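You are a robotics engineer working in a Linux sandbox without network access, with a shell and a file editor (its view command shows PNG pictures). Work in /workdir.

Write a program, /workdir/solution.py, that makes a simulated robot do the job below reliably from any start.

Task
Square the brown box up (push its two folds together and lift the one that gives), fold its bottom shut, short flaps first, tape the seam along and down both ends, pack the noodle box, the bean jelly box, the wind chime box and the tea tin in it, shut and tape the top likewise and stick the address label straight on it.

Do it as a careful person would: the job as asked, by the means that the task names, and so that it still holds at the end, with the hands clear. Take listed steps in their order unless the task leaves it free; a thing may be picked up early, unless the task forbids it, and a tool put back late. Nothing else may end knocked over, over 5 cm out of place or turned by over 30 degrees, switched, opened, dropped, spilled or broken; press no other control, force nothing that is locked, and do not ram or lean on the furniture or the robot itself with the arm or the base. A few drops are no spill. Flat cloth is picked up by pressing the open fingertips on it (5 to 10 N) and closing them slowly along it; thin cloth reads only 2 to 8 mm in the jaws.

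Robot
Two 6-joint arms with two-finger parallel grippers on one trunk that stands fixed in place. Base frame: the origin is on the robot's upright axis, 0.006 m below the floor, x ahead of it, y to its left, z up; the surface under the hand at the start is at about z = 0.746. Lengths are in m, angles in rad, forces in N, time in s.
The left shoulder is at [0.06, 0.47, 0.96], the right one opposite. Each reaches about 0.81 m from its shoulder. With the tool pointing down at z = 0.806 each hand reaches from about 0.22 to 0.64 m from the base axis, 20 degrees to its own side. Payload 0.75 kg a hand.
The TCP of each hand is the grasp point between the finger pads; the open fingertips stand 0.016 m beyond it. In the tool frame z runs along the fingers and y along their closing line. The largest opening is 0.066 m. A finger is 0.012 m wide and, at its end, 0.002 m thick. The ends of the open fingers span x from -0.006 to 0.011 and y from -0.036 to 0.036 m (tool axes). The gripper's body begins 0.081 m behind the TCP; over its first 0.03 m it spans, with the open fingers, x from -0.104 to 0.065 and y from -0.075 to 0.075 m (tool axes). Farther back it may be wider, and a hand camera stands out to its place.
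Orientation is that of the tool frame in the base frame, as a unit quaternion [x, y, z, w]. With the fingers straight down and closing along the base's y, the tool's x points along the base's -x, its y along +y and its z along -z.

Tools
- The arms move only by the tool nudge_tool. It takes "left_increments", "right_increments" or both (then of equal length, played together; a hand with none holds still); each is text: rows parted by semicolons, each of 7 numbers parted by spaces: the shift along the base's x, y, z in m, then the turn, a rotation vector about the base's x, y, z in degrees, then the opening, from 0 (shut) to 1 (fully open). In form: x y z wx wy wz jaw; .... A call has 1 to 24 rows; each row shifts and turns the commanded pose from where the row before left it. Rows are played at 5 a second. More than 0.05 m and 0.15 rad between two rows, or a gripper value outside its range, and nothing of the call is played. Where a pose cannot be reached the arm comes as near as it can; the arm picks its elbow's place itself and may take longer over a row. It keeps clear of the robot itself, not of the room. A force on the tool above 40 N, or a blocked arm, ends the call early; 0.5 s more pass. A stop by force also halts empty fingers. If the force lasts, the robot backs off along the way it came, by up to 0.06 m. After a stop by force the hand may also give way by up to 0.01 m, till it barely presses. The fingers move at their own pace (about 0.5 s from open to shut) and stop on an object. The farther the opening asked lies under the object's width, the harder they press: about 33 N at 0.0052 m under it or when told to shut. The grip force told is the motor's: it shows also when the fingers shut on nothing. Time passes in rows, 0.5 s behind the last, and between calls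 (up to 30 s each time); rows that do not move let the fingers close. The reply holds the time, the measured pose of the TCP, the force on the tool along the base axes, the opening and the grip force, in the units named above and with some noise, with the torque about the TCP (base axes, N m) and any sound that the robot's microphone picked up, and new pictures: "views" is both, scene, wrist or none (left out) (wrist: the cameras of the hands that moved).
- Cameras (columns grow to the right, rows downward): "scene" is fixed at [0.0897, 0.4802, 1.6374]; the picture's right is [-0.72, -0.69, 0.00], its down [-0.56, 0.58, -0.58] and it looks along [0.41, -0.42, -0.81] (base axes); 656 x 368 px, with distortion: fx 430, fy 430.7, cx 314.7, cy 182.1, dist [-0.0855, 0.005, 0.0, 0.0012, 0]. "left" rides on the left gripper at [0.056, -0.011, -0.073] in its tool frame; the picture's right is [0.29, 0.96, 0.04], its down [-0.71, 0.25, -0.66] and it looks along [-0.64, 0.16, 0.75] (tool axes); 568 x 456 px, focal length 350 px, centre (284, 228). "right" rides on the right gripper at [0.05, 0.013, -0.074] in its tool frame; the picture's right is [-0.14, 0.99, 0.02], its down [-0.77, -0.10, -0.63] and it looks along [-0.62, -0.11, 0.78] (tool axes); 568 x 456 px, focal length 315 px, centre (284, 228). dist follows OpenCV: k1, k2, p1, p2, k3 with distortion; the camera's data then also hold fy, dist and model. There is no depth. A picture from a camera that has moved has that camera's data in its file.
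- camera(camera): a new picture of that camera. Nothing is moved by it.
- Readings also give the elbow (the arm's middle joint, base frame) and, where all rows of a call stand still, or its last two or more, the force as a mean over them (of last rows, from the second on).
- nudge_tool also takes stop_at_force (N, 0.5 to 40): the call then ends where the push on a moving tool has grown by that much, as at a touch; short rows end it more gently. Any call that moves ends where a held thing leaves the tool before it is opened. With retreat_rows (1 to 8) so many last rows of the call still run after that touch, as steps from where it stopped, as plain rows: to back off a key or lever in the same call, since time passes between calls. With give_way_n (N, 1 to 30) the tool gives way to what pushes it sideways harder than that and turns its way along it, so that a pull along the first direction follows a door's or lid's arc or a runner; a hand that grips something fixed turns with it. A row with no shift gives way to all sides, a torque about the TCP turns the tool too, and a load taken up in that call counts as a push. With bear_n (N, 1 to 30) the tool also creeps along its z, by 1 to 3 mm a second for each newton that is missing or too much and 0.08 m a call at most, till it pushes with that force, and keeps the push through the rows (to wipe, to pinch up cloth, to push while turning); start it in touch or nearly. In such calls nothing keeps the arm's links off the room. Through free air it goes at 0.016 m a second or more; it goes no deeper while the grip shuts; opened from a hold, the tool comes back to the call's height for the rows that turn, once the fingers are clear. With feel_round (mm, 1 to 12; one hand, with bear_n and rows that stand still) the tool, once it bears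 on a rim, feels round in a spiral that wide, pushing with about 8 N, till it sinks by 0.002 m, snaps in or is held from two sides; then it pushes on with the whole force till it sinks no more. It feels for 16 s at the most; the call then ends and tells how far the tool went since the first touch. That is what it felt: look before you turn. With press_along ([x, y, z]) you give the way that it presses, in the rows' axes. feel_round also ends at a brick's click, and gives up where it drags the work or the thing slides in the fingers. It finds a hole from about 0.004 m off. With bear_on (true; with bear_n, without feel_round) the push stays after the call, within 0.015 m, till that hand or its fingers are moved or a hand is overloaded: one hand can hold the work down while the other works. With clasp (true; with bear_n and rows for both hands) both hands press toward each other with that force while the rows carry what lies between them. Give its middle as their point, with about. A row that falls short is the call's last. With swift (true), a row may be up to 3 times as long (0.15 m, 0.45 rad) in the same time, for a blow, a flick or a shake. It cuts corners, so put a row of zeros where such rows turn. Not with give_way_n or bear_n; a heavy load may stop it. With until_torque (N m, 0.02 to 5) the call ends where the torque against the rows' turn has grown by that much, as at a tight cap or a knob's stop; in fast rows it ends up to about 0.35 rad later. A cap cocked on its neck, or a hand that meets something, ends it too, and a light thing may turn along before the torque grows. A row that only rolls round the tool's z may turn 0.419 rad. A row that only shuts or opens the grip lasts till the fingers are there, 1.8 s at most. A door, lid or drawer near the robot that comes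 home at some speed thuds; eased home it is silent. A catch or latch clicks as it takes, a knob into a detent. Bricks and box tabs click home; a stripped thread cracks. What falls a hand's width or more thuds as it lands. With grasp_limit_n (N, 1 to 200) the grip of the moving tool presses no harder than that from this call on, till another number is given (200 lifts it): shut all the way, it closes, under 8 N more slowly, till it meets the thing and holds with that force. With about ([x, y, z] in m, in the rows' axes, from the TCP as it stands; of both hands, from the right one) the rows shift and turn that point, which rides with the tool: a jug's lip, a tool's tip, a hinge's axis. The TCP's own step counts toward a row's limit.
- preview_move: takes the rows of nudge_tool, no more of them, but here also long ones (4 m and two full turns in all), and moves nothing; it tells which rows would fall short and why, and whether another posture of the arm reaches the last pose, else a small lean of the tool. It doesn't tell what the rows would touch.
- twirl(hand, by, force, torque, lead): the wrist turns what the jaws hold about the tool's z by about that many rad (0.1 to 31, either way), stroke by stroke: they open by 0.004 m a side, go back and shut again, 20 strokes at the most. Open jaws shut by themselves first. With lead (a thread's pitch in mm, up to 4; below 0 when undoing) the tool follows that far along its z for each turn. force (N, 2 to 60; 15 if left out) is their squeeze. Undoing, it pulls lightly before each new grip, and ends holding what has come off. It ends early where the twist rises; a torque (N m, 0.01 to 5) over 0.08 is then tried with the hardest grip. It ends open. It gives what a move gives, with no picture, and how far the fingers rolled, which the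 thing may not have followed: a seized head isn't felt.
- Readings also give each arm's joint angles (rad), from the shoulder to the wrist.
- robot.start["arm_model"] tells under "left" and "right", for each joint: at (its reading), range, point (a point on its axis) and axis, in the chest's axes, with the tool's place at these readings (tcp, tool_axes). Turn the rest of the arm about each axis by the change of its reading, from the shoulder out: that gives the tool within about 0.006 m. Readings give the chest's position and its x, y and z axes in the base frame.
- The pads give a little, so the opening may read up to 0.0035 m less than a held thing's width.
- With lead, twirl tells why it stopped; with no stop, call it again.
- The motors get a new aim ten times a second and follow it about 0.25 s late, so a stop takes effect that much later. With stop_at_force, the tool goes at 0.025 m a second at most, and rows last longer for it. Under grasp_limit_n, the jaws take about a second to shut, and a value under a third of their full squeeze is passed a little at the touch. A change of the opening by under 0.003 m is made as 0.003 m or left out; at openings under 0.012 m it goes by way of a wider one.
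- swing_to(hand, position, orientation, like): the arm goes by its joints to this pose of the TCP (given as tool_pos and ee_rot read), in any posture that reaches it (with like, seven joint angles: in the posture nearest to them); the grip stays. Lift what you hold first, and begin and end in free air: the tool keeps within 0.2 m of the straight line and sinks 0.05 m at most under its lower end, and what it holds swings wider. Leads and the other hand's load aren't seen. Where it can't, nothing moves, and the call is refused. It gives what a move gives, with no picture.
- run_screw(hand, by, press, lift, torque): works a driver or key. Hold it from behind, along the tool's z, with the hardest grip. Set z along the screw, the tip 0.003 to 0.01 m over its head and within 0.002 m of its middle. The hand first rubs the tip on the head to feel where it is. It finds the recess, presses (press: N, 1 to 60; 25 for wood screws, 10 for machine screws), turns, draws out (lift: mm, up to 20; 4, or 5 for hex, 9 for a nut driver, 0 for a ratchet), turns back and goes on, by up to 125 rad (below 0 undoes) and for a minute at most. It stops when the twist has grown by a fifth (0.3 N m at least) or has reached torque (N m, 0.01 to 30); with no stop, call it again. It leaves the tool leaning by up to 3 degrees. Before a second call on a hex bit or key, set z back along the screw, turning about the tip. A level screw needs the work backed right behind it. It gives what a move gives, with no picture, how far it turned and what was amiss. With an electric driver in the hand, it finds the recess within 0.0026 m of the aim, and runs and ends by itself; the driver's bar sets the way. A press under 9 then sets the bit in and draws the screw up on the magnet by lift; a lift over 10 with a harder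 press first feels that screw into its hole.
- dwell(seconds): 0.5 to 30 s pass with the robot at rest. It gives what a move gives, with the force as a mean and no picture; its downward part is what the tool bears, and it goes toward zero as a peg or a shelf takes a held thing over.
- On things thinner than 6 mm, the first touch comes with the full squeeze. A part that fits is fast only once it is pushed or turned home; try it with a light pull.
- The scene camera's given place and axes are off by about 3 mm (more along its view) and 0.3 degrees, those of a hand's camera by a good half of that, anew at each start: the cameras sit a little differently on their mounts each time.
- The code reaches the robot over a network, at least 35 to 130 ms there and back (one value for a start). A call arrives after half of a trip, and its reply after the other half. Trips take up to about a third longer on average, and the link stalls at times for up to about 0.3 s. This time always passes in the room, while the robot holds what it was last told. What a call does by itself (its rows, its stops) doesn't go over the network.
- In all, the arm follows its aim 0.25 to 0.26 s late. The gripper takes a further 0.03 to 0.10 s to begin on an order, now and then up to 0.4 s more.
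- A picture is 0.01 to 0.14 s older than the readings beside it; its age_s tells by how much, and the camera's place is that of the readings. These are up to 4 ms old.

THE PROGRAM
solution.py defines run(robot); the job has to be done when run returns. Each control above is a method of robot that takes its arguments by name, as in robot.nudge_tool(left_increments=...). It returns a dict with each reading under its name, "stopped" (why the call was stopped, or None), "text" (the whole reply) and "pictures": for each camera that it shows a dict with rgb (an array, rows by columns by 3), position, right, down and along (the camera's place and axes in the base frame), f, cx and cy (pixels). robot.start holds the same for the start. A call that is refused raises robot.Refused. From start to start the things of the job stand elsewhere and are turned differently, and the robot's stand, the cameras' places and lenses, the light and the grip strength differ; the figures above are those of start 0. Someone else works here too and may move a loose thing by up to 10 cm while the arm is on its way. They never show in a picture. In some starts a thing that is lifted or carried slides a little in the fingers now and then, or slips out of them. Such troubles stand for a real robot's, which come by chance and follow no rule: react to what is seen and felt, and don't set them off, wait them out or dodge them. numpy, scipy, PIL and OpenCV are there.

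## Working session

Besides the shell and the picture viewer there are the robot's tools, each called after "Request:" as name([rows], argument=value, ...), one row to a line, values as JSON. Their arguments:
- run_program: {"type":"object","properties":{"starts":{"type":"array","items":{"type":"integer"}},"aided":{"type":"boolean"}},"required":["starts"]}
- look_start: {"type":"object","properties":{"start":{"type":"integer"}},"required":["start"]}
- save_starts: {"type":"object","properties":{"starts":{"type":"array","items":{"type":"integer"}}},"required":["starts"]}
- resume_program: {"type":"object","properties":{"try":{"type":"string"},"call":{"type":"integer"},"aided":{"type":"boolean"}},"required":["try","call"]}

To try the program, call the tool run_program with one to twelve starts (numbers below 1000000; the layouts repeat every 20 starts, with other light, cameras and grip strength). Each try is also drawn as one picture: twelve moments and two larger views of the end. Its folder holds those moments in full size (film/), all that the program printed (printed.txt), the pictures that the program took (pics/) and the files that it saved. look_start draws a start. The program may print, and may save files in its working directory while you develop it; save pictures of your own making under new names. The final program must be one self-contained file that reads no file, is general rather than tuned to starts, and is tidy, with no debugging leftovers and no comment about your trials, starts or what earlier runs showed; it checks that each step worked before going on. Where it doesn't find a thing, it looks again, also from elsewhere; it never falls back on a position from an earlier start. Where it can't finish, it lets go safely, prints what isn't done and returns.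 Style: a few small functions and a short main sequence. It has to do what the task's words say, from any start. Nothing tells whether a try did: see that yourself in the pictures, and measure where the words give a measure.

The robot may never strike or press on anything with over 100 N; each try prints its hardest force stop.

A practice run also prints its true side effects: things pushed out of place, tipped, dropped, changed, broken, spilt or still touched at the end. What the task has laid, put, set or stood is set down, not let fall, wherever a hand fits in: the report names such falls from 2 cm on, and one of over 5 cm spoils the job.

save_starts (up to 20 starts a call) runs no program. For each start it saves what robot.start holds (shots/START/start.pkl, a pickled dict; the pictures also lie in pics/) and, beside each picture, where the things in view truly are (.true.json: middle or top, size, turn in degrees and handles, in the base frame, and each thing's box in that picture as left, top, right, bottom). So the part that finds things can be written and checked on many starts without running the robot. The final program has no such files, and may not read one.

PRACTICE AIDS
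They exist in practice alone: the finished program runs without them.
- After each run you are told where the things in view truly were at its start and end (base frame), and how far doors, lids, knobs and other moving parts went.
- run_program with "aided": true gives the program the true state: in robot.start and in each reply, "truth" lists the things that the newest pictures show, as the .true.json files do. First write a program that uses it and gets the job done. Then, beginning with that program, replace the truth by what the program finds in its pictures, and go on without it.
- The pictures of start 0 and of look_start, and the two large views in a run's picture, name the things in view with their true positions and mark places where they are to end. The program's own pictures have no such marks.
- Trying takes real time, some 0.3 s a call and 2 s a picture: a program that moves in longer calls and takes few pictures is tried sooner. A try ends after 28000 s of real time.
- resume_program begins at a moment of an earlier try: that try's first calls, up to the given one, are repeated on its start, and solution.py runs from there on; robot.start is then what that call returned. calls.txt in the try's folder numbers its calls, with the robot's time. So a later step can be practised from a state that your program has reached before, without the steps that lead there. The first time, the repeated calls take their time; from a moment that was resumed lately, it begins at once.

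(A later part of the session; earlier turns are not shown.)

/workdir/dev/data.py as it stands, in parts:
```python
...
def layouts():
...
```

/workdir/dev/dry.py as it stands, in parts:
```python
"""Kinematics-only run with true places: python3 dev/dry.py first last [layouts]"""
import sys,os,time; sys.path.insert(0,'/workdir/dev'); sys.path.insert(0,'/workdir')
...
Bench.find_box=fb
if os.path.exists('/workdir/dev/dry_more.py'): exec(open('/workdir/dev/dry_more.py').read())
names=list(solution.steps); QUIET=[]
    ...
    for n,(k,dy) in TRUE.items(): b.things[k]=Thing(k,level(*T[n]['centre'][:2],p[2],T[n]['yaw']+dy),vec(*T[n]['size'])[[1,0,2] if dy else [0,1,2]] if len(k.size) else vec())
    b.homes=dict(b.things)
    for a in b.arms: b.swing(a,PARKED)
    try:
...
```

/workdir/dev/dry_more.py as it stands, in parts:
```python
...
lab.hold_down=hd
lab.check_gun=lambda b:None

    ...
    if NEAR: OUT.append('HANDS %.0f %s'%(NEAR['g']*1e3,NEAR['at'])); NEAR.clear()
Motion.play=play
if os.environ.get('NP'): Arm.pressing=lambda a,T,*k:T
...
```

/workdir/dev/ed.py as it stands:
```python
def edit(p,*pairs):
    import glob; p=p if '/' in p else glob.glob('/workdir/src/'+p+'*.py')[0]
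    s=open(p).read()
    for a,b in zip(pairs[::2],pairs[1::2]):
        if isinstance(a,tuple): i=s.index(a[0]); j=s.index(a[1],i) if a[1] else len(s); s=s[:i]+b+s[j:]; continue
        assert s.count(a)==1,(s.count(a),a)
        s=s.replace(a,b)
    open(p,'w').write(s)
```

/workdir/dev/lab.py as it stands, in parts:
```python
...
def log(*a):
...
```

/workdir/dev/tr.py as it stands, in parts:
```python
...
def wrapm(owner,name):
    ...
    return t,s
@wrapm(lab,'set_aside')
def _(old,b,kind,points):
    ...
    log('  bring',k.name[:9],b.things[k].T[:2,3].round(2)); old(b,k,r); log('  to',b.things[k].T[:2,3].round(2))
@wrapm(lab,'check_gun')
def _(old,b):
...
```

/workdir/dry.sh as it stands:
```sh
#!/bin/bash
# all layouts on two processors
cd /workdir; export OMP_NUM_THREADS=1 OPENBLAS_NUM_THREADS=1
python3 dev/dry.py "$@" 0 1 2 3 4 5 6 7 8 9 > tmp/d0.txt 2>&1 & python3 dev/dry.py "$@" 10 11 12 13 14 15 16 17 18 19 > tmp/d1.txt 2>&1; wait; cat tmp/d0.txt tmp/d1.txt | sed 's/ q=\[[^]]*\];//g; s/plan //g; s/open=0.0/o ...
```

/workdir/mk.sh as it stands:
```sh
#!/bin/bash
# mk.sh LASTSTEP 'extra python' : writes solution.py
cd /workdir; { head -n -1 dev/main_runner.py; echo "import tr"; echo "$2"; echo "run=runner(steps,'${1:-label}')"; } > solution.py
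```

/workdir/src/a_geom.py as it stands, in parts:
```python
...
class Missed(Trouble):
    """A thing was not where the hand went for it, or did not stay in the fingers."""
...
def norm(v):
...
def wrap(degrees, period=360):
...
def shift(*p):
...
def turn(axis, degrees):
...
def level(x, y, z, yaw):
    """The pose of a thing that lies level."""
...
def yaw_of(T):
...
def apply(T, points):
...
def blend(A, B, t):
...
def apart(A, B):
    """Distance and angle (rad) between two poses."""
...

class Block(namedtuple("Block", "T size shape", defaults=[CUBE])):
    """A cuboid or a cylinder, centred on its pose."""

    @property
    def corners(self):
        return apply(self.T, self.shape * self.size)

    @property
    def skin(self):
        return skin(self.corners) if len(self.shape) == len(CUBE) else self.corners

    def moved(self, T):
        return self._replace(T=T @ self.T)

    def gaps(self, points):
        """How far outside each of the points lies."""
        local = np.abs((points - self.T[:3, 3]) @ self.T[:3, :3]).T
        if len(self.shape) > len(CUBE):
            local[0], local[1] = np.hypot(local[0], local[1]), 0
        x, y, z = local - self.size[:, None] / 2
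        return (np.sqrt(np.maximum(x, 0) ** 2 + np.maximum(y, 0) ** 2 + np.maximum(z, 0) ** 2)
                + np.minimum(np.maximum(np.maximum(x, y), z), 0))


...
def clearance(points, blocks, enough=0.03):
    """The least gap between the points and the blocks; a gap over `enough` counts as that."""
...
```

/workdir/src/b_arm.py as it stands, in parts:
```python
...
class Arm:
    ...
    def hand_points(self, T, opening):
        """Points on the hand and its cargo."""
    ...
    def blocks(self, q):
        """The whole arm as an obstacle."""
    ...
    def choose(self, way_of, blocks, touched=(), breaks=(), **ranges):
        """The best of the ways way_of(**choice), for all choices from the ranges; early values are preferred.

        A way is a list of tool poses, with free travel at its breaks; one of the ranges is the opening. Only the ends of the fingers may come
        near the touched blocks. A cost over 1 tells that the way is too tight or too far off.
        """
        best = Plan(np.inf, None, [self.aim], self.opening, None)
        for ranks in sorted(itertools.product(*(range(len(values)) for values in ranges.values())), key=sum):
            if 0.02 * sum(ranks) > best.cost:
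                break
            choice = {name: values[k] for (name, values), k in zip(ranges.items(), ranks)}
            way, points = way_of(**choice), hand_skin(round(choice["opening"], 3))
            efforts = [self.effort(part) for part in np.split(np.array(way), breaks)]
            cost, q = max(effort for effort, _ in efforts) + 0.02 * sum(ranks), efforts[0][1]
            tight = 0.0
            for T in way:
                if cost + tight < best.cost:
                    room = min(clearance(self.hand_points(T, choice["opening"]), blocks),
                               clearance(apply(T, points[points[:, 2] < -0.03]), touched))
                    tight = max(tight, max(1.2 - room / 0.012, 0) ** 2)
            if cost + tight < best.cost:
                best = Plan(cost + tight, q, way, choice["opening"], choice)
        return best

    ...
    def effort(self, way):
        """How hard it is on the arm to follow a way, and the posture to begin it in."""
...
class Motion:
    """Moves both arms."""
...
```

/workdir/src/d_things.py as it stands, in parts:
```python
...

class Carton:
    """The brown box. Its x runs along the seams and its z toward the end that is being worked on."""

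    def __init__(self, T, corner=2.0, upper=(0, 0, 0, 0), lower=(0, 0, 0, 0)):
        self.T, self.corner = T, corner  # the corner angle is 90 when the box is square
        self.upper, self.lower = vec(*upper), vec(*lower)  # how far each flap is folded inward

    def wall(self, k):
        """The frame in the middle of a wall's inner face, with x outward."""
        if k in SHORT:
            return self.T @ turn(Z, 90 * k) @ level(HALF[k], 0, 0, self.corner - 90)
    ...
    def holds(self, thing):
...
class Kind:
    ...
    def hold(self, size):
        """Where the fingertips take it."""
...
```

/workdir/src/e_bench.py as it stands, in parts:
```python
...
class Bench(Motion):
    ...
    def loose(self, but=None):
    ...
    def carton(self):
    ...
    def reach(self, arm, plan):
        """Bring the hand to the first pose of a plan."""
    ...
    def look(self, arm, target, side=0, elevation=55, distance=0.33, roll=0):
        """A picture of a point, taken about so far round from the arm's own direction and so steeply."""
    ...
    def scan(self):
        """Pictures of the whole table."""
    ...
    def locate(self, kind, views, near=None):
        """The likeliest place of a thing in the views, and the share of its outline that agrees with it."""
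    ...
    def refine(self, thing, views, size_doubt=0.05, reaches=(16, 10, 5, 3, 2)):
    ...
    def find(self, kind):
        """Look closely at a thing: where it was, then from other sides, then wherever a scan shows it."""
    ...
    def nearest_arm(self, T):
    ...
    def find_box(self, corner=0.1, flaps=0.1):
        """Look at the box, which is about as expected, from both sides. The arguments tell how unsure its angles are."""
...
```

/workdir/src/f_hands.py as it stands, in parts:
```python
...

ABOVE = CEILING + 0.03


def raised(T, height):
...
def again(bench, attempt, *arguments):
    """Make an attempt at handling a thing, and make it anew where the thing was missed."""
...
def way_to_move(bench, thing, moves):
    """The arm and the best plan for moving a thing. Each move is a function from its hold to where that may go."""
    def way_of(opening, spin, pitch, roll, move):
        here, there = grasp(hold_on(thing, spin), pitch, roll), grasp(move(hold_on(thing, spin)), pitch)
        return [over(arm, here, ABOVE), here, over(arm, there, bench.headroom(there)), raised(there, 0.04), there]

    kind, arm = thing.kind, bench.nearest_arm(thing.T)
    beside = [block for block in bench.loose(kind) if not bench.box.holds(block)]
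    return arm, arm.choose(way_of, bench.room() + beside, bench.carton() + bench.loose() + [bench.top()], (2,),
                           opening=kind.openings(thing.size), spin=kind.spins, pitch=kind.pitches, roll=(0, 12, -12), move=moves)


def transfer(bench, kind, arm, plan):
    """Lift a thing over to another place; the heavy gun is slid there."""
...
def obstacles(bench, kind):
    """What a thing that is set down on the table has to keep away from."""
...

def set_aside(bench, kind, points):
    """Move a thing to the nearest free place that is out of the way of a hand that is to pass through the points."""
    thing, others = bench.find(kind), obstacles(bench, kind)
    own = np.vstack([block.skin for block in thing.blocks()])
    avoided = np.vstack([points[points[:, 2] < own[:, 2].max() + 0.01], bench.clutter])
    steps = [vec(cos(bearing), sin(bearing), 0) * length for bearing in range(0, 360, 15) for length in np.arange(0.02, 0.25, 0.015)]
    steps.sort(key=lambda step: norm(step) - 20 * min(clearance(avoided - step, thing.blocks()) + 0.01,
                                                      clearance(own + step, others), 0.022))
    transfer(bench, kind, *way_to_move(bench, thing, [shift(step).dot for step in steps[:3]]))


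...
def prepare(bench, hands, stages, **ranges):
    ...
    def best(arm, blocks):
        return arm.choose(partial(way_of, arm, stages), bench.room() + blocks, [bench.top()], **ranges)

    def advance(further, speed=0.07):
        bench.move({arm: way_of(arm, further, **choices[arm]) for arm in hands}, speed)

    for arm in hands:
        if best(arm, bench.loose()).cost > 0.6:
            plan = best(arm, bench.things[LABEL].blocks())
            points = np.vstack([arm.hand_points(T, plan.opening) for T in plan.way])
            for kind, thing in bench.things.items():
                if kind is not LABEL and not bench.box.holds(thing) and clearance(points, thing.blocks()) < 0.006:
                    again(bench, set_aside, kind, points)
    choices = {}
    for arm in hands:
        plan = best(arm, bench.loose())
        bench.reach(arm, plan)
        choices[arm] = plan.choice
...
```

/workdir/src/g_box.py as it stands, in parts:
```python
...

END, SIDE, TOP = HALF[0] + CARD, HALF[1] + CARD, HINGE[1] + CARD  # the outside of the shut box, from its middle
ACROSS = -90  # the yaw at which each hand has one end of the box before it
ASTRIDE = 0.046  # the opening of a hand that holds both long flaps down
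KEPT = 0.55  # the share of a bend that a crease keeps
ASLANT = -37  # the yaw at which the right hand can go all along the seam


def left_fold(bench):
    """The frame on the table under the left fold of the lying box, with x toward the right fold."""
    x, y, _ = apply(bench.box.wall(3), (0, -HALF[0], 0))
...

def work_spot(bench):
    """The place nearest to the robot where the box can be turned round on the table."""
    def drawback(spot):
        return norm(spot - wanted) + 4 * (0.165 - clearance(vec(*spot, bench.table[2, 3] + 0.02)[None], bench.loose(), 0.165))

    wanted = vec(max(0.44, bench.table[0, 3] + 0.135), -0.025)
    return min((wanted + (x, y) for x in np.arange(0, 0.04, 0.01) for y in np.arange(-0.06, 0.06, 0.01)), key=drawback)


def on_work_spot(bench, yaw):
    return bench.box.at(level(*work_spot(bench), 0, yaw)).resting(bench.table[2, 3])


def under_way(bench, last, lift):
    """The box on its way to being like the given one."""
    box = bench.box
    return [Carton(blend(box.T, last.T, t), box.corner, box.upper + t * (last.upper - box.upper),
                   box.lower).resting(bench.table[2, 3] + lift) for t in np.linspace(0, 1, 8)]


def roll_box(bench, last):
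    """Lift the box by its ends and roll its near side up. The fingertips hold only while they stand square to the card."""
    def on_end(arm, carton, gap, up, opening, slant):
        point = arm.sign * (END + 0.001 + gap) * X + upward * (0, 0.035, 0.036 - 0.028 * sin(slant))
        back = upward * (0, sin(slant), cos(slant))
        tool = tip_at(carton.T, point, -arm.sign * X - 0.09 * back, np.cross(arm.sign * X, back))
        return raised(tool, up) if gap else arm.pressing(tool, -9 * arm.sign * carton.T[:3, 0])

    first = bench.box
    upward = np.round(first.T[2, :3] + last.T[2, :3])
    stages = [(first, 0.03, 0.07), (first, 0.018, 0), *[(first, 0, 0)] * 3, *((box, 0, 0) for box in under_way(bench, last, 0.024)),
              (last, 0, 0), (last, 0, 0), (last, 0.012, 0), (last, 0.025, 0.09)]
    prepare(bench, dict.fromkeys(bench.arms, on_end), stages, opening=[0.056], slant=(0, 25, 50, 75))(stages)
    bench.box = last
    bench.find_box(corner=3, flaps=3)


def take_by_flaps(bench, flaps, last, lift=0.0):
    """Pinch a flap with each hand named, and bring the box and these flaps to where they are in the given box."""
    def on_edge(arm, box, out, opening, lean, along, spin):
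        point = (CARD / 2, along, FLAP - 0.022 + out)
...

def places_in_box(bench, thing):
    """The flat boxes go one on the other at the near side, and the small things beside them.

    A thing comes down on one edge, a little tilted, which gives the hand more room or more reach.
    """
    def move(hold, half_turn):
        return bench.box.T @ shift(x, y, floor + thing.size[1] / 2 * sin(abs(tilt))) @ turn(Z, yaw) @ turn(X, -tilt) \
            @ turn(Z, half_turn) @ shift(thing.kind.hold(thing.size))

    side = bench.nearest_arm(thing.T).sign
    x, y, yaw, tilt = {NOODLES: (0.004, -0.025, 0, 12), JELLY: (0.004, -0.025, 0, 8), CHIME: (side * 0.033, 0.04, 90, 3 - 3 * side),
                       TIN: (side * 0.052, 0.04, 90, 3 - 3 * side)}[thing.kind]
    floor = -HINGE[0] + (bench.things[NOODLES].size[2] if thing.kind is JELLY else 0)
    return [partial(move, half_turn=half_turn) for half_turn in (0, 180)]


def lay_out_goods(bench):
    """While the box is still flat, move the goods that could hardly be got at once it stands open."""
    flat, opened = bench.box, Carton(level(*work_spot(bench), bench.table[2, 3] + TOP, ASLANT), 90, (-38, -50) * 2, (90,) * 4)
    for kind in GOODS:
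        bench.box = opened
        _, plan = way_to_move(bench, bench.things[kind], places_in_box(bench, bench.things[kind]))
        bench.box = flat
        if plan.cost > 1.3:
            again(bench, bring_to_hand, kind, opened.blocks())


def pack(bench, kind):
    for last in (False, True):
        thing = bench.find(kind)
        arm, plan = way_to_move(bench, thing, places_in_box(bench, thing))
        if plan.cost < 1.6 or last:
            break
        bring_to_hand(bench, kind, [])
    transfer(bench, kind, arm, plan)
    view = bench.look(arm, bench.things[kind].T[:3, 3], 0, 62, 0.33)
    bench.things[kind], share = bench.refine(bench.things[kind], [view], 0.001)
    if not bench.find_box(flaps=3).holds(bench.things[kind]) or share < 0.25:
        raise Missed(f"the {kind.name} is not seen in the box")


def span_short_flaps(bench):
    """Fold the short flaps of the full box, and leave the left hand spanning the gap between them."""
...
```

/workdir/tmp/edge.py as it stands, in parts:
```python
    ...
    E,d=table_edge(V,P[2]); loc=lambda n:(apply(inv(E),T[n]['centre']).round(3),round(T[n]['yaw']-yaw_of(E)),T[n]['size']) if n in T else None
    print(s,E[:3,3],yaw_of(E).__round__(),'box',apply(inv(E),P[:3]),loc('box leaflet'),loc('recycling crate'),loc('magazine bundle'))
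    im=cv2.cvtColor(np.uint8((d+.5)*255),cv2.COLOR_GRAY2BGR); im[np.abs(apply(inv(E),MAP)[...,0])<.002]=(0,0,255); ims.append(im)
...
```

```bash
cd /workdir && python3 - <<'E'
import sys; sys.path.insert(0,'dev')
from ed import edit
edit('a','''class Block(''','''def densely(way):
    """The poses of a way, and more between them."""
    return [blend(A, B, t) for A, B in zip(way, way[1:])
            for t in np.linspace(0, 1, int(apart(A, B)[0] / 0.035) + 1, endpoint=False)] + [way[-1]]


class Block(''')
edit('b','''            efforts = [self.effort(part) for part in np.split(np.array(way), breaks)]
''','''            parts = np.split(np.array(way), breaks)
            efforts = [self.effort(part) for part in parts]
''','''            for T in way:
                if cost + tight < best.cost:
                    room = min(clearance(self.hand_points(T, choice["opening"]), blocks),
                               clearance(apply(T, points[points[:, 2] < -0.03]), touched))
                    tight = max(tight, max(1.2 - room / 0.012, 0) ** 2)
            if cost + tight < best.cost:
''','''            for T in itertools.chain.from_iterable(map(densely, parts)):
                if cost + tight >= best.cost:
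                    break
                room = min(clearance(self.hand_points(T, choice["opening"]), blocks),
                           clearance(apply(T, points[points[:, 2] < -0.03]), touched))
                tight = max(tight, max(1.2 - room / 0.012, 0) ** 2)
            if cost + tight < best.cost:
''')
edit('f',('def set_aside','Each = '),'''def work_spot(bench):
    """The place nearest to the robot where the box can be turned round on the table."""
    def drawback(spot):
        return norm(spot - wanted) + 4 * (0.165 - clearance(vec(*spot, bench.table[2, 3] + 0.02)[None], bench.loose(), 0.165))

    wanted = vec(max(0.44, bench.table[0, 3] + 0.135), -0.025)
    return min((wanted + (x, y) for x in np.arange(0, 0.04, 0.01) for y in np.arange(-0.06, 0.06, 0.01)), key=drawback)


def opened_box(bench):
    """The box as it will stand to be packed."""
    return Carton(level(*work_spot(bench), bench.table[2, 3] + TOP, ASLANT), 90, (-38, -50) * 2, (90,) * 4)


def slide_gun(bench, points):
    """Move the gun just out of the way of a hand that is to pass through the points."""
    gun, others = bench.find(GUN), obstacles(bench, GUN)
    own = np.vstack([block.skin for block in gun.blocks()])
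    avoided = np.vstack([points[points[:, 2] < own[:, 2].max() + 0.01], bench.clutter])
    steps = [vec(cos(bearing), sin(bearing), 0) * length for bearing in range(0, 360, 15) for length in np.arange(0.02, 0.15, 0.015)]
    steps.sort(key=lambda step: norm(step) - 20 * min(clearance(avoided - step, gun.blocks()) + 0.01,
                                                      clearance(own + step, others), 0.022))
    transfer(bench, GUN, *way_to_move(bench, gun, [shift(step).dot for step in steps[:3]]))


def set_aside(bench, kind, points=np.zeros((1, 3))):
    """Move a thing to where it is easy to get at, and out of the way of a hand that is to pass through the points."""
    def drawback(T):
        room, there = Block(T @ shift(0, 0, 0.085), vec(thing.size[0], 0.1, 0.17)), thing._replace(T=T).blocks()
        return (0.1 * abs(norm(T[:2, 3] - shoulder) - 0.4) + 0.002 * np.sum(there[0].gaps(bench.clutter) < 0.002)
                - clearance(room.skin, others, 0.05) - 3 * clearance(points, there, 0.015))

    thing = bench.find(kind)
    shoulder, others = bench.nearest_arm(thing.T).shoulder[:2], obstacles(bench, kind) + opened_box(bench).blocks()
    places = [level(*shoulder, bench.table[2, 3], -np.sign(shoulder[1]) * bearing) @ level(out, 0, 0, yaw)
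              for bearing in range(0, 50, 4) for out in np.arange(0.3, 0.52, 0.025) for yaw in (0, -30, 30)]
    moves = [lambda hold, T=T: T @ shift(kind.hold(thing.size)) for T in sorted(places, key=drawback)[:4]]
    transfer(bench, kind, *way_to_move(bench, thing, moves))


def make_room(bench, points):
    points = points[points[:, 2] < bench.table[2, 3] + CEILING]
    for kind, thing in bench.things.items():
        if kind is not LABEL and len(points) and not bench.box.holds(thing) and clearance(points, thing.blocks()) < 0.006:
            again(bench, slide_gun, points) if kind is GUN else again(bench, set_aside, kind, points)


''',
('            points = np.vstack([arm.hand_points(T, plan.opening)','    choices = {}'),
'''            make_room(bench, np.vstack([arm.hand_points(T, plan.opening) for T in densely(plan.way)]))
''')
edit('d','''

class Carton:''','''END, SIDE, TOP = HALF[0] + CARD, HALF[1] + CARD, HINGE[1] + CARD  # the outside of the shut box, from its middle
ACROSS = -90  # the yaw at which each hand has one end of the box before it
ASLANT = -37  # the yaw at which the right hand can go all along the seam


class Carton:''')
edit('g',('END, SIDE, TOP','ASTRIDE ='),'',('ASLANT = -37','\ndef left_fold'),'\n',('def work_spot','def on_work_spot'),'',
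('def places_in_box','def span_short'),'''def places_in_box(bench, thing):
    """The flat boxes go one on the other at the near side, and the small things beside them.

    A thing comes down on one edge, a little tilted, which gives the hand more room or more reach.
    """
    def move(hold, half_turn):
        return (bench.box.T @ level(x, y, floor + thing.size[1] / 2 * sin(abs(tilt)), yaw) @ turn(X, -tilt)
                @ turn(Z, half_turn) @ shift(thing.kind.hold(thing.size)))

    side, noodles, pile = bench.nearest_arm(thing.T).sign, bench.things[NOODLES], level(0.004, -0.025, 0, 0)
    if bench.box.holds(noodles):
        pile = inv(bench.box.T) @ noodles.T
    beside, on_pile = (pile[1, 3] + noodles.size[1] / 2 + HALF[1]) / 2, (*pile[:2, 3], wrap(yaw_of(pile), 180))
    x, y, yaw, tilt = {NOODLES: (*on_pile, 12), JELLY: (*on_pile, 8), CHIME: (side * 0.033, beside, 90, 3 - 3 * side),
                       TIN: (side * 0.052, beside, 90, 3 - 3 * side)}[thing.kind]
    floor = -HINGE[0] + noodles.size[2] * (thing.kind is JELLY)
    return [partial(move, half_turn=half_turn) for half_turn in (0, 180)]


def lay_out_goods(bench):
    """While the box is still flat, move the goods that could hardly be got at once it stands open."""
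    flat = bench.box
    for kind in GOODS:
        bench.box = opened_box(bench)
        _, plan = way_to_move(bench, bench.things[kind], places_in_box(bench, bench.things[kind]))
        bench.box = flat
        if plan.cost > 1.3:
            again(bench, set_aside, kind)


def pack(bench, kind):
    for last in (False, True):
        thing = bench.find(kind)
        arm, plan = way_to_move(bench, thing, places_in_box(bench, thing))
        if plan.cost < 1.6 or last:
            break
        set_aside(bench, kind)
    transfer(bench, kind, arm, plan)
    view = bench.look(arm, bench.things[kind].T[:3, 3], 0, 62, 0.33)
    bench.things[kind], share = bench.refine(bench.things[kind], [view], 0.001)
    if not bench.find_box(flaps=3).holds(bench.things[kind]) or share < 0.25:
        found, share = bench.locate(kind, bench.scan())
        if share > 0.5 and not bench.box.holds(found):
            bench.things[kind] = found
            raise Missed(f"the {kind.name} is not in the box")


''')
edit('dev/tr.py',("@wrapm(lab,'set_aside')","@wrapm(lab,'check_gun')"),'''@wrapm(lab,'slide_gun')
def _(old,b,points):
    T=b.things[GUN].T; log('  slide gun'); old(b,points); log('  by',(b.things[GUN].T-T)[:2,3])
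@wrapm(lab,'set_aside')
def _(old,b,k,*r):
    log('  aside' if r else '  bring',k.name[:9],b.things[k].T[:2,3].round(2)); old(b,k,*r); log('  to',b.things[k].T[:2,3].round(2))
''')
open('dev/dry_more.py','a').write('''
_ft=lab.find_tube
lab.find_tube=lambda b,g,c:_ft(b,g,{85:88}.get(c,c))
_ap=lab.apart
def ap(A,B):
    r=_ap(A,B)
    return r-(.02,0) if sys._getframe(1).f_code.co_name=='gives' else r
lab.apart=ap
''')
E
./mk.sh; time W=700 ./dry.sh lay:tin
```

```text
0 19 [square]|aside noodle bo [0.42 0.25]|to [0.56 0.47]|[long]|HANDS -2 fold_long_flaps:265>advance:169 36/46|HANDS 10 fold_long_flaps:266>hold_seam:271>hold_down:280 0/2|FAIL [see] <lambda>() got an unexpected keyword argument 'from_left' @tape_seam>run_tape
1 21 [lay]|bring wind chim [0.36 0.48]|to [0.4 0.4]|[square]|aside bean jell [0.43 0.22]|to [0.39 0.29]|[stand]|aside tea tin [ 0.43 -0.27]|to [ 0.39 -0.47]|[turn]|right 1.05 o4 lean=60 alon=-0.03 spin=1 (card -2@1 s 1.10@10/11 )|[long]|HANDS -3 fold_long_flaps:265>advance:169 36/46|HANDS 11 fold_long_flaps:266>hold_seam:271>hold_down:280 0/2|HANDS 17 fold_long_flaps:266>hold_seam:274>look:70>reach:48 0/7|FAIL [see] <lambda>() got an unexpected keyword argument 'from_left' @tape_seam>run_tape
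2 18 [lay]|bring noodle bo [0.43 0.16]|to [0.46 0.47]|[square]|left 0.71 open=0 alon=-0.015 firs=0 back=30 (card -1@14 s 0.27@2/18 gap 6@5)|[long]|HANDS -2 fold_long_flaps:265>advance:169 36/46|HANDS 10 fold_long_flaps:266>hold_seam:271>hold_down:280 0/2|HANDS 17 fold_long_flaps:266>hold_seam:274>look:70>reach:48 0/7|FAIL [see] <lambda>() got an unexpected keyword argument 'from_left' @tape_seam>run_tape
3 22 [lay]|bring noodle bo [0.46 0.13]|to [0.46 0.47]|[long]|HANDS -2 fold_long_flaps:265>advance:169 36/46|HANDS 10 fold_long_flaps:266>hold_seam:271>hold_down:280 0/2|FAIL [see] <lambda>() got an unexpected keyword argument 'from_left' @tape_seam>run_tape
4 19 [square]|aside noodle bo [0.45 0.24]|to [0.41 0.45]|[long]|HANDS -2 fold_long_flaps:265>advance:169 36/46|HANDS 10 fold_long_flaps:266>hold_seam:271>hold_down:280 0/2|FAIL [see] <lambda>() got an unexpected keyword argument 'from_left' @tape_seam>run_tape
5 21 [lay]|bring bean jell [0.36 0.15]|to [0.46 0.47]|[square]|slide gun|by [0.05 0.  ]|[stand]|slide gun|by [0.014 0.014]|[long]|HANDS -2 fold_long_flaps:265>advance:169 36/46|HANDS 10 fold_long_flaps:266>hold_seam:271>hold_down:280 0/2|HANDS 18 fold_long_flaps:266>hold_seam:274>look:70>reach:48 0/7|FAIL [see] <lambda>() got an unexpected keyword argument 'from_left' @tape_seam>run_tape
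6 20 [lay]|bring noodle bo [0.39 0.17]|to [0.46 0.47]|[long]|HANDS -2 fold_long_flaps:265>advance:169 36/46|HANDS 10 fold_long_flaps:266>hold_seam:271>hold_down:280 0/2|FAIL [see] <lambda>() got an unexpected keyword argument 'from_left' @tape_seam>run_tape
7 16 [long]|HANDS -2 fold_long_flaps:265>advance:169 36/46|HANDS 10 fold_long_flaps:266>hold_seam:271>hold_down:280 0/2|HANDS 18 fold_long_flaps:266>hold_seam:274>look:70>reach:48 0/7|FAIL [see] <lambda>() got an unexpected keyword argument 'from_left' @tape_seam>run_tape
8 17 [square]|aside noodle bo [0.47 0.23]|to [0.46 0.47]|[long]|HANDS -2 fold_long_flaps:265>advance:169 36/46|HANDS 10 fold_long_flaps:266>hold_seam:271>hold_down:280 0/2|HANDS 17 fold_long_flaps:266>hold_seam:274>look:70>reach:48 0/7|FAIL [see] <lambda>() got an unexpected keyword argument 'from_left' @tape_seam>run_tape
9 19 [square]|aside noodle bo [0.43 0.24]|to [0.37 0.17]|[long]|HANDS -2 fold_long_flaps:265>advance:169 36/46|HANDS 11 fold_long_flaps:266>hold_seam:271>hold_down:280 0/2|HANDS 17 fold_long_flaps:266>hold_seam:273 2/3|HANDS 15 fold_long_flaps:266>hold_seam:274>look:70>reach:48 0/7|FAIL [see] <lambda>() got an unexpected keyword argument 'from_left' @tape_seam>run_tape
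10 15 slide gun|FAIL [stand] the right hand cannot reach [ 0.423 -0.423  0.784] @roll_box>prepare>make_room>again>slide_gun>transfer>go>move>ik
11 19 [square]|aside noodle bo [0.4  0.22]|to [0.34 0.15]|[short]|HANDS 11 fold_short_flaps:251>look:70>reach:48 0/16|[long]|HANDS -7 fold_long_flaps:265>advance:169 38/47|HANDS 10 fold_long_flaps:266>hold_seam:271>hold_down:280 0/3|HANDS 17 fold_long_flaps:266>hold_seam:273 2/3|HANDS 14 fold_long_flaps:266>hold_seam:274>look:70>reach:48 0/7|FAIL [see] <lambda>() got an unexpected keyword argument 'from_left' @tape_seam>run_tape
12 18 [lay]|bring noodle bo [0.44 0.19]|to [0.46 0.47]|[long]|HANDS -2 fold_long_flaps:265>advance:169 36/46|HANDS 10 fold_long_flaps:266>hold_seam:271>hold_down:280 0/2|FAIL [see] <lambda>() got an unexpected keyword argument 'from_left' @tape_seam>run_tape
13 19 [square]|aside noodle bo [0.42 0.2 ]|to [0.56 0.47]|[long]|HANDS -2 fold_long_flaps:265>advance:169 36/46|HANDS 10 fold_long_flaps:266>hold_seam:271>hold_down:280 0/2|FAIL [see] <lambda>() got an unexpected keyword argument 'from_left' @tape_seam>run_tape
14 20 [lay]|bring wind chim [0.63 0.42]|to [0.46 0.47]|[stand]|aside tea tin [ 0.46 -0.29]|to [ 0.42 -0.37]|[turn]|right 0.96 o4 lean=60 alon=-0.03 spin=1 (card -2@1 s 1.06@10/11 )|[long]|HANDS -3 fold_long_flaps:265>advance:169 36/46|HANDS 11 fold_long_flaps:266>hold_seam:271>hold_down:280 0/2|HANDS 17 fold_long_flaps:266>hold_seam:274>look:70>reach:48 0/7|FAIL [see] <lambda>() got an unexpected keyword argument 'from_left' @tape_seam>run_tape
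15 18 [square]|aside bean jell [0.37 0.27]|to [0.41 0.34]|[long]|HANDS -2 fold_long_flaps:265>advance:169 36/46|HANDS 10 fold_long_flaps:266>hold_seam:271>hold_down:280 0/2|HANDS 18 fold_long_flaps:266>hold_seam:274>look:70>reach:48 0/7|FAIL [see] <lambda>() got an unexpected keyword argument 'from_left' @tape_seam>run_tape
16 20 [stand]|aside tea tin [ 0.38 -0.33]|to [ 0.44 -0.36]|[long]|HANDS -2 fold_long_flaps:265>advance:169 36/46|HANDS 11 fold_long_flaps:266>hold_seam:271>hold_down:280 0/2|FAIL [see] <lambda>() got an unexpected keyword argument 'from_left' @tape_seam>run_tape
17 22 [lay]|bring bean jell [0.64 0.08]|left 1.79 o6 spin=180 pitc=52 roll=0  (card 6@1 s 1.11@1/5 gap 6@1)|to [0.51 0.47]|[square]|aside wind chim [0.38 0.36]|to [0.38 0.4 ]|aside tea tin [ 0.4  -0.22]|to [ 0.43 -0.31]|[long]|HANDS -2 fold_long_flaps:265>advance:169 36/46|HANDS 10 fold_long_flaps:266>hold_seam:271>hold_down:280 0/2|HANDS 18 fold_long_flaps:266>hold_seam:274>look:70>reach:48 0/7|FAIL [see] <lambda>() got an unexpected keyword argument 'from_left' @tape_seam>run_tape
18 23 [lay]|bring noodle bo [0.46 0.2 ]|to [0.44 0.47]|[turn]|right 0.94 o4 lean=60 alon=-0.03 spin=1 (card -2@1 s 1.05@10/11 )|[long]|HANDS -3 fold_long_flaps:265>advance:169 36/46|HANDS 11 fold_long_flaps:266>hold_seam:271>hold_down:280 0/2|HANDS 17 fold_long_flaps:266>hold_seam:274>look:70>reach:48 0/7|FAIL [see] <lambda>() got an unexpected keyword argument 'from_left' @tape_seam>run_tape
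19 16 [long]|HANDS -2 fold_long_flaps:265>advance:169 36/46|HANDS 10 fold_long_flaps:266>hold_seam:271>hold_down:280 0/2|FAIL [see] <lambda>() got an unexpected keyword argument 'from_left' @tape_seam>run_tape
real	3m13.384s
user	6m19.549s
sys	0m0.454s
```

```bash
cd /workdir && python3 - <<'E'
import sys; sys.path.insert(0,'dev')
from ed import edit
edit('f','bench.carton() + bench.loose() + [bench.top()], (2,),','bench.carton() + bench.loose() + [bench.top()], [2] * (kind is not GUN),')
edit('dev/dry_more.py','lab.check_gun=lambda b:None','lab.check_gun=lambda b,**k:None','Motion.play=play','if os.environ.get("HANDS"): Motion.play=play')
edit('dev/dry.py',"    b.homes=dict(b.things)\n","""    m=T.get('magazine bundle')
    if m: C=np.vstack(MAP)+p[2]*Z; b.clutter=C[Block(level(*m['centre'][:2],p[2],m['yaw']),vec(*m['size'])).gaps(C)<.005][::3]
""")
import data
for s,T in data.layouts():
    m=T.get('magazine bundle'); print(s,m and (m['centre'][:2],m['size'],m['yaw']),end='; ')
E
time W=500 ./dry.sh lay:tin
```

```text
0 None; 1 ([0.526, 0.564], [0.157, 0.252, 0.035], -86.0); 2 ([0.577, 0.485], [0.168, 0.263, 0.036], -97.0); 3 ([0.624, 0.46], [0.164, 0.248, 0.036], -100.0); 4 None; 5 ([0.512, 0.474], [0.155, 0.25, 0.034], -85.0); 6 None; 7 None; 8 None; 9 None; 10 ([0.594, 0.502], [0.165, 0.252, 0.036], -95.0); 11 None; 12 None; 13 ([0.51, 0.549], [0.147, 0.253, 0.033], -90.0); 14 None; 15 None; 16 None; 17 ([0.609, 0.471], [0.152, 0.257, 0.033], -89.0); 18 ([0.596, 0.529], [0.149, 0.259, 0.034], -98.0); 19 None; 0 18 [square]|aside noodle bo [0.42 0.25]|to [0.56 0.47]|[long]|> landed -0.0071|> landed -0.0071|> landed -0.007|FAIL [see] the tape gun does not get onto the box @tape_seam>run_tape
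1 21 [lay]|bring wind chim [0.36 0.48]|to [0.4 0.4]|[square]|aside bean jell [0.43 0.22]|to [0.39 0.29]|[stand]|aside tea tin [ 0.43 -0.27]|to [ 0.39 -0.47]|[turn]|right 1.05 o4 lean=60 alon=-0.03 spin=1 (card -2@1 s 1.10@10/11 )|[long]|> landed -0.0078|> landed -0.0077|> landed -0.0077|FAIL [see] the tape gun does not get onto the box @tape_seam>run_tape
2 17 [lay]|bring noodle bo [0.43 0.16]|to [0.48 0.32]|[long]|> landed -0.0072|> landed -0.0071|> landed -0.0071|FAIL [see] the tape gun does not get onto the box @tape_seam>run_tape
3 20 [lay]|bring noodle bo [0.46 0.13]|to [0.41 0.47]|[long]|> landed -0.0072|> landed -0.0071|> landed -0.0071|FAIL [see] the tape gun does not get onto the box @tape_seam>run_tape
4 16 [square]|aside noodle bo [0.45 0.24]|to [0.41 0.45]|[long]|> landed -0.0073|> landed -0.0073|> landed -0.0072|FAIL [see] the tape gun does not get onto the box @tape_seam>run_tape
5 20 [lay]|bring bean jell [0.36 0.15]|to [0.33 0.21]|[square]|slide gun|by [0.05 0.  ]|[stand]|slide gun|by [0.014 0.014]|[long]|> landed -0.0071|> landed -0.0071|> landed -0.0071|FAIL [see] the tape gun does not get onto the box @tape_seam>run_tape
6 20 [lay]|bring noodle bo [0.39 0.17]|to [0.46 0.47]|[long]|> landed -0.0072|> landed -0.0071|> landed -0.0071|FAIL [see] the tape gun does not get onto the box @tape_seam>run_tape
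7 17 [long]|> landed -0.0072|> landed -0.0071|> landed -0.0071|FAIL [see] the tape gun does not get onto the box @tape_seam>run_tape
8 18 [square]|aside noodle bo [0.47 0.23]|to [0.46 0.47]|[long]|> landed -0.0072|> landed -0.0071|> landed -0.0071|FAIL [see] the tape gun does not get onto the box @tape_seam>run_tape
9 19 [square]|aside noodle bo [0.43 0.24]|to [0.37 0.17]|[long]|> landed -0.0062|> landed -0.0061|> landed -0.006|FAIL [see] the tape gun does not get onto the box @tape_seam>run_tape
10 18 [stand]|slide gun|by [0.016 0.005]|[long]|> landed -0.0071|> landed -0.0071|> landed -0.007|FAIL [see] the tape gun does not get onto the box @tape_seam>run_tape
11 18 [square]|aside noodle bo [0.4  0.22]|to [0.34 0.15]|[long]|> landed -0.0069|> landed -0.0069|> landed -0.0068|FAIL [see] the tape gun does not get onto the box @tape_seam>run_tape
12 17 [lay]|bring noodle bo [0.44 0.19]|to [0.46 0.47]|[long]|> landed -0.0071|> landed -0.0071|> landed -0.0071|FAIL [see] the tape gun does not get onto the box @tape_seam>run_tape
13 16 [square]|aside noodle bo [0.42 0.2 ]|to [0.56 0.44]|[long]|> landed -0.0071|> landed -0.0071|> landed -0.0071|FAIL [see] the tape gun does not get onto the box @tape_seam>run_tape
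14 17 [lay]|bring wind chim [0.63 0.42]|to [0.46 0.47]|[stand]|aside tea tin [ 0.46 -0.29]|to [ 0.42 -0.37]|[turn]|right 0.96 o4 lean=60 alon=-0.03 spin=1 (card -2@1 s 1.06@10/11 )|[long]|> landed -0.0078|> landed -0.0078|> landed -0.0077|FAIL [see] the tape gun does not get onto the box @tape_seam>run_tape
15 16 [square]|aside bean jell [0.37 0.27]|to [0.41 0.34]|[long]|> landed -0.0071|> landed -0.0071|> landed -0.007|FAIL [see] the tape gun does not get onto the box @tape_seam>run_tape
16 18 [stand]|aside tea tin [ 0.38 -0.33]|to [ 0.44 -0.36]|[long]|> landed -0.0074|> landed -0.0073|> landed -0.0073|FAIL [see] the tape gun does not get onto the box @tape_seam>run_tape
17 21 [lay]|bring bean jell [0.64 0.08]|left 1.83 o6 spin=180 pitc=52 roll=0  (card 6@1 s 1.11@1/5 gap 6@1)|to [0.41 0.47]|[square]|aside wind chim [0.38 0.36]|to [0.35 0.39]|aside tea tin [ 0.4  -0.22]|to [ 0.43 -0.31]|[long]|> landed -0.0071|> landed -0.0071|> landed -0.007|FAIL [see] the tape gun does not get onto the box @tape_seam>run_tape
18 23 [lay]|bring noodle bo [0.46 0.2 ]|to [0.45 0.39]|[turn]|right 0.94 o4 lean=60 alon=-0.03 spin=1 (card -2@1 s 1.05@10/11 )|[long]|> landed -0.0078|> landed -0.0078|> landed -0.0077|FAIL [see] the tape gun does not get onto the box @tape_seam>run_tape
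19 16 [long]|> landed -0.0072|> landed -0.0071|> landed -0.0071|FAIL [see] the tape gun does not get onto the box @tape_seam>run_tape
real	3m6.056s
user	6m3.960s
sys	0m0.266s
```

```bash
cd /workdir && echo "if not os.environ.get('TAPE'): lab.run_tape=lambda b:None" >> dev/dry_more.py; time W=500 ./dry.sh +see:tin
```

```text
0 19 [chime]|left 0.94 o65 spin=0 pitc=10 roll=0  (card 9@4 s 0.96@3/5 gap 23@4)
1 18 [noodles]|left 0.89 o58 spin=0 pitc=20 roll=0  (card 9@4 s 0.91@3/5 gap 20@1)|[chime]|left 1.35 o66 spin=0 pitc=10 roll=0  (card 8@4 s 1.12@3/5 gap 23@4)|[tin]|right 0.95 o57 spin=0 pitc=25 roll=12  (card 8@4 s 0.83@3/5 gap 18@4)
2 17 [chime]|left 0.80 o66 spin=180 pitc=10 roll=0  (card 10@4 s 0.94@3/5 gap 23@4)|[tin]|right 0.79 o6 spin=0 pitc=25 roll=0  (card 7@4 s 0.64@3/5 gap 14@4)
3 20 [tin]|left 1.26 o59 spin=0 pitc=0 roll=12  (card 2@4 s 0.59@3/5 gap 28@4)
4 17 [flip]|slide gun|by [-0.02  0.  ]|[noodles]|left 0.73 o58 spin=180 pitc=20 roll=0  (card 9@4 s 0.78@3/5 gap 24@1)|[chime]|left 1.00 o64 spin=0 pitc=10 roll=0  (card 9@4 s 0.98@3/5 gap 21@0)|[tin]|right 0.72 o58 spin=0 pitc=25 roll=12  (card 8@4 s 0.68@3/5 gap 19@4)
5 17 [flip]|left 0.95 o56 slan=75 (card 25@13 s 0.00@0/17 gap 3@15)|[chime]|left 0.96 o66 spin=0 pitc=10 roll=0  (card 8@4 s 0.96@3/5 gap 24@4)|[tin]|right 0.77 o59 spin=0 pitc=25 roll=0  (card 7@4 s 0.63@3/5 gap 18@4)
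6 17 [noodles]|left 0.71 o61 spin=0 pitc=20 roll=12  (card 8@4 s 0.74@3/5 )|[chime]|left 1.06 o66 spin=0 pitc=10 roll=0  (card 7@4 s 0.95@3/5 gap 24@4)
7 17 [flip]|left 0.95 o56 slan=75 (card 25@13 s 0.00@0/17 gap 3@15)|[noodles]|left 0.73 o63 spin=180 pitc=20 roll=12  (card 8@4 s 0.73@3/5 )|[chime]|left 0.97 o66 spin=0 pitc=10 roll=0  (card 7@4 s 0.93@3/5 gap 24@4)|[tin]|right 0.74 o59 spin=0 pitc=25 roll=0  (card 7@4 s 0.61@3/5 gap 20@4)
8 17 [chime]|left 0.89 o66 spin=0 pitc=10 roll=0  (card 9@4 s 0.95@3/5 gap 22@4)|[tin]|right 0.93 o61 spin=30 pitc=25 roll=12  (card 6@4 s 0.64@3/5 gap 15@4)
9 14 [flip]|left 0.77 o66 lean=25 back=24 (card 11@6 s 1.00@11/12 )|[noodles]|left 1.31 o61 spin=0 pitc=25 roll=0  (card 7@4 s 1.03@3/5 )|[jelly]|left 0.96 o54 spin=0 pitc=30 roll=0  (card 9@4 s 0.92@3/5 gap 5@4)|bring wind chim [0.46 0.39]|to [0.46 0.47]|left 2.71 o66 spin=0 pitc=0 roll=0  (card 2@4 s 1.32@3/5 gap 29@4)|FAIL [chime]  @again>pack>transfer>take>reach
10 19 [noodles]|left 1.01 o65 spin=0 pitc=25 roll=0  (card 6@4 s 0.53@3/5 gap 7@1)|[chime]|left 0.95 o65 spin=0 pitc=10 roll=0  (card 9@4 s 0.97@3/5 gap 23@4)
11 14 [flip]|left 1.17 o66 lean=25 back=24 (card 11@6 s 1.17@11/12 )|[noodles]|bring noodle bo [0.34 0.15]|to [0.42 0.21]|left 1.88 o64 spin=0 pitc=25 roll=0  (card 5@4 s 1.18@3/5 )|[jelly]|left 1.39 o52 spin=0 pitc=30 roll=12  (card 7@4 s 1.04@3/5 gap 4@4)|bring wind chim [0.36 0.43]|to [0.38 0.27]|left 3.52 o66 spin=0 pitc=-30 roll=0  (card -2@4 s 1.27@3/5 )|FAIL [chime]  @again>pack>transfer>take>reach
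12 16 [jelly]|left 0.80 o51 spin=180 pitc=20 roll=-12  (card 12@4 s 0.89@1/5 gap 4@4)|[chime]|left 1.01 o66 spin=0 pitc=10 roll=0  (card 7@4 s 0.96@3/5 gap 23@4)|[tin]|right 0.83 o61 spin=0 pitc=25 roll=0  (card 6@4 s 0.64@3/5 gap 20@4)
13 17 [chime]|left 0.93 o65 spin=0 pitc=10 roll=0  (card 9@4 s 0.95@3/5 gap 23@4)
14 17 [noodles]|left 0.91 o58 spin=0 pitc=20 roll=-12  (card 9@4 s 0.91@3/5 gap 13@1)|[chime]|left 1.27 o64 spin=0 pitc=10 roll=0  (card 9@4 s 1.10@3/5 gap 24@4)|[tin]|right 1.07 o6 spin=0 pitc=25 roll=12  (card 6@4 s 0.82@3/5 gap 18@4)
15 16 [noodles]|left 0.71 o62 spin=180 pitc=20 roll=0  (card 8@4 s 0.75@3/5 gap 9@1)|[chime]|left 1.07 o66 spin=0 pitc=10 roll=12  (card 7@4 s 0.96@3/5 gap 11@1)
16 17 [noodles]|left 0.72 o61 spin=0 pitc=20 roll=-12  (card 9@4 s 0.80@3/5 gap 20@1)|[chime]|left 0.91 o66 spin=0 pitc=10 roll=0  (card 10@4 s 0.99@3/5 gap 23@4)|[tin]|right 0.85 o6 spin=0 pitc=25 roll=0  (card 7@4 s 0.70@3/5 gap 15@4)
17 17 [chime]|left 0.92 o66 spin=0 pitc=10 roll=0  (card 9@4 s 0.96@3/5 gap 22@4)|[tin]|right 0.85 o6 spin=0 pitc=25 roll=0  (card 6@4 s 0.65@3/5 gap 15@4)
18 23 [chime]|right 0.81 o66 spin=0 pitc=25 roll=0  (card 18@4 s 0.77@3/5 gap 8@4)|[tin]|left 1.14 o59 spin=0 pitc=0 roll=0  (card 4@4 s 0.75@3/5 gap 28@4)
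19 18 [flip]|left 0.91 o56 slan=50 (card 27@11 s 0.12@13/17 gap 4@15)|[jelly]|left 1.23 o53 spin=180 pitc=25 roll=12  (card 10@4 s 0.61@3/5 gap 3@1)|[chime]|left 0.87 o65 spin=0 pitc=10 roll=0  (card 9@4 s 0.94@3/5 gap 23@4)
real	2m55.908s
user	5m46.594s
sys	0m0.356s
```

```bash
cd /workdir && python3 - <<'E'
import sys; sys.path.insert(0,'dev')
from ed import edit
edit('f','''        return norm(spot - wanted) + 4 * (0.165 - clearance(vec(*spot, bench.table[2, 3] + 0.02)[None], bench.loose(), 0.165))
''','''        return norm(spot - wanted) - 4 * clearance(vec(*spot, bench.table[2, 3] + 0.02)[None], bench.things[LABEL].blocks(), SWING)
''','ABOVE = CEILING + 0.03\n','ABOVE = CEILING + 0.03\nSWING = 0.165  # the radius that the box needs to be turned round\n',
'def slide_gun(','''def on_spot(spot, thing):
    """How far a thing reaches into the room that the box needs on its work spot."""
    return SWING - clearance(vec(*spot, thing.T[2, 3])[None], thing.blocks(), SWING)


def slide_gun(''',
('        room, there = Block','    moves = [lambda'),'''        room, there = Block(T @ shift(0, 0, 0.085), vec(thing.size[0], 0.1, 0.17)), thing._replace(T=T)
        return (0.1 * abs(norm(T[:2, 3] - shoulder) - 0.4) + 0.002 * np.sum(there.blocks()[0].gaps(bench.clutter) < 0.002)
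                + 2 * on_spot(opened.T[:2, 3], there) - clearance(room.skin, others, 0.05) - 3 * clearance(points, there.blocks(), 0.015))

    thing, opened = bench.find(kind), opened_box(bench)
    shoulder, others = bench.nearest_arm(thing.T).shoulder[:2], obstacles(bench, kind) + opened.blocks()
    places = [level(*shoulder, bench.table[2, 3], -np.sign(shoulder[1]) * bearing) @ level(out, 0, 0, yaw)
              for bearing in range(-8, 50, 4) for out in np.arange(0.25, 0.52, 0.025) for yaw in (0, -30, 30, -60, 60)]
''','sorted(places, key=drawback)[:4]','sorted(places, key=drawback)[:6]')
edit('g','        if plan.cost > 1.3:','        if plan.cost > 1.3 or on_spot(work_spot(bench), bench.things[kind]) > 0:')
E
time W=600 ./dry.sh lay:tin | sed 's/ o[0-9]* spin=[0-9]* pitc=[-0-9]* roll=[-0-9]* //g; s/|\(left\|right\) 0\.[0-9]* ([^)]*)//g; s/|\[[a-z]*\]|\[/|[/g; s/|\[[a-z]*\]|\[/|[/g'
```

```text
0 36 [square]|aside noodle bo [0.42 0.25]|to [0.41 0.52]|[chime]
1 41 [lay]|bring wind chim [0.36 0.48]|to [0.4 0.4]|[square]|aside bean jell [0.43 0.22]|to [0.38 0.27]|[stand]|aside tea tin [ 0.43 -0.27]|to [ 0.56 -0.54]|[turn]|right 1.05 o4 lean=60 alon=-0.03 spin=1 (card -2@1 s 1.10@10/11 )|[chime]|left 1.35 (card 8@4 s 1.12@3/5 gap 23@4)|[tin]
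2 36 [lay]|bring noodle bo [0.43 0.16]|to [0.48 0.32]|[tin]
3 46 [lay]|bring noodle bo [0.46 0.13]|to [0.44 0.47]|[tin]|left 1.26 (card 2@4 s 0.59@3/5 gap 28@4)
4 36 [square]|aside noodle bo [0.45 0.24]|to [0.38 0.33]|[flip]|slide gun|by [-0.02  0.  ]|[chime]|left 1.00 (card 9@4 s 0.98@3/5 gap 21@0)|[tin]
5 41 [lay]|bring bean jell [0.36 0.15]|to [0.33 0.47]|[square]|slide gun|by [0.05 0.  ]|[stand]|slide gun|by [0.014 0.014]|[flip]|left 0.95 o56 slan=75 (card 25@13 s 0.00@0/17 gap 3@15)|[tin]
6 47 [lay]|bring noodle bo [0.39 0.17]|to [0.46 0.5 ]|[chime]|left 1.06 (card 7@4 s 0.95@3/5 gap 24@4)
7 46 [long]|[flip]|left 0.95 o56 slan=75 (card 25@13 s 0.00@0/17 gap 3@15)|[tin]
8 47 [square]|aside noodle bo [0.47 0.23]|to [0.46 0.5 ]|[tin]
9 50 [square]|aside noodle bo [0.43 0.24]|to [0.41 0.52]|[tin]
10 35 [stand]|slide gun|by [0.016 0.005]|[noodles]|left 1.01 (card 6@4 s 0.53@3/5 gap 7@1)|[chime]
11 36 [square]|aside noodle bo [0.4  0.22]|to [0.41 0.52]|[tin]
12 35 [lay]|bring noodle bo [0.44 0.19]|to [0.46 0.5 ]|[chime]|left 1.01 (card 7@4 s 0.96@3/5 gap 23@4)|[tin]
13 36 [square]|aside noodle bo [0.42 0.2 ]|to [0.56 0.44]|[chime]
14 39 [lay]|bring wind chim [0.63 0.42]|to [0.46 0.5 ]|[stand]|aside tea tin [ 0.46 -0.29]|to [ 0.42 -0.37]|[turn]|right 0.96 o4 lean=60 alon=-0.03 spin=1 (card -2@1 s 1.06@10/11 )|[chime]|left 1.27 (card 9@4 s 1.10@3/5 gap 24@4)|[tin]|right 1.05 (card 6@4 s 0.82@3/5 gap 18@4)
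15 34 [square]|aside bean jell [0.37 0.27]|to [0.41 0.34]|[chime]|left 1.07 (card 7@4 s 0.96@3/5 gap 11@1)
16 40 [stand]|aside tea tin [ 0.38 -0.33]|to [ 0.44 -0.36]|[tin]
17 6 bring bean jell [0.64 0.08]|left 2.90 (card 14@1 s 0.90@1/5 gap -3@1)|FAIL [lay]  @lay_out_goods>again>set_aside>transfer>take>reach
18 64 [lay]|bring noodle bo [0.46 0.2 ]|to [0.45 0.39]|[turn]|right 0.94 o4 lean=60 alon=-0.03 spin=1 (card -2@1 s 1.05@10/11 )|[tin]|left 1.14 (card 4@4 s 0.75@3/5 gap 28@4)
19 44 [long]|[flip]|left 0.91 o56 slan=50 (card 27@11 s 0.12@13/17 gap 4@15)|[jelly]|left 1.23 (card 10@4 s 0.61@3/5 gap 3@1)|[chime]
real	7m7.798s
user	12m43.254s
sys	0m0.546s
```

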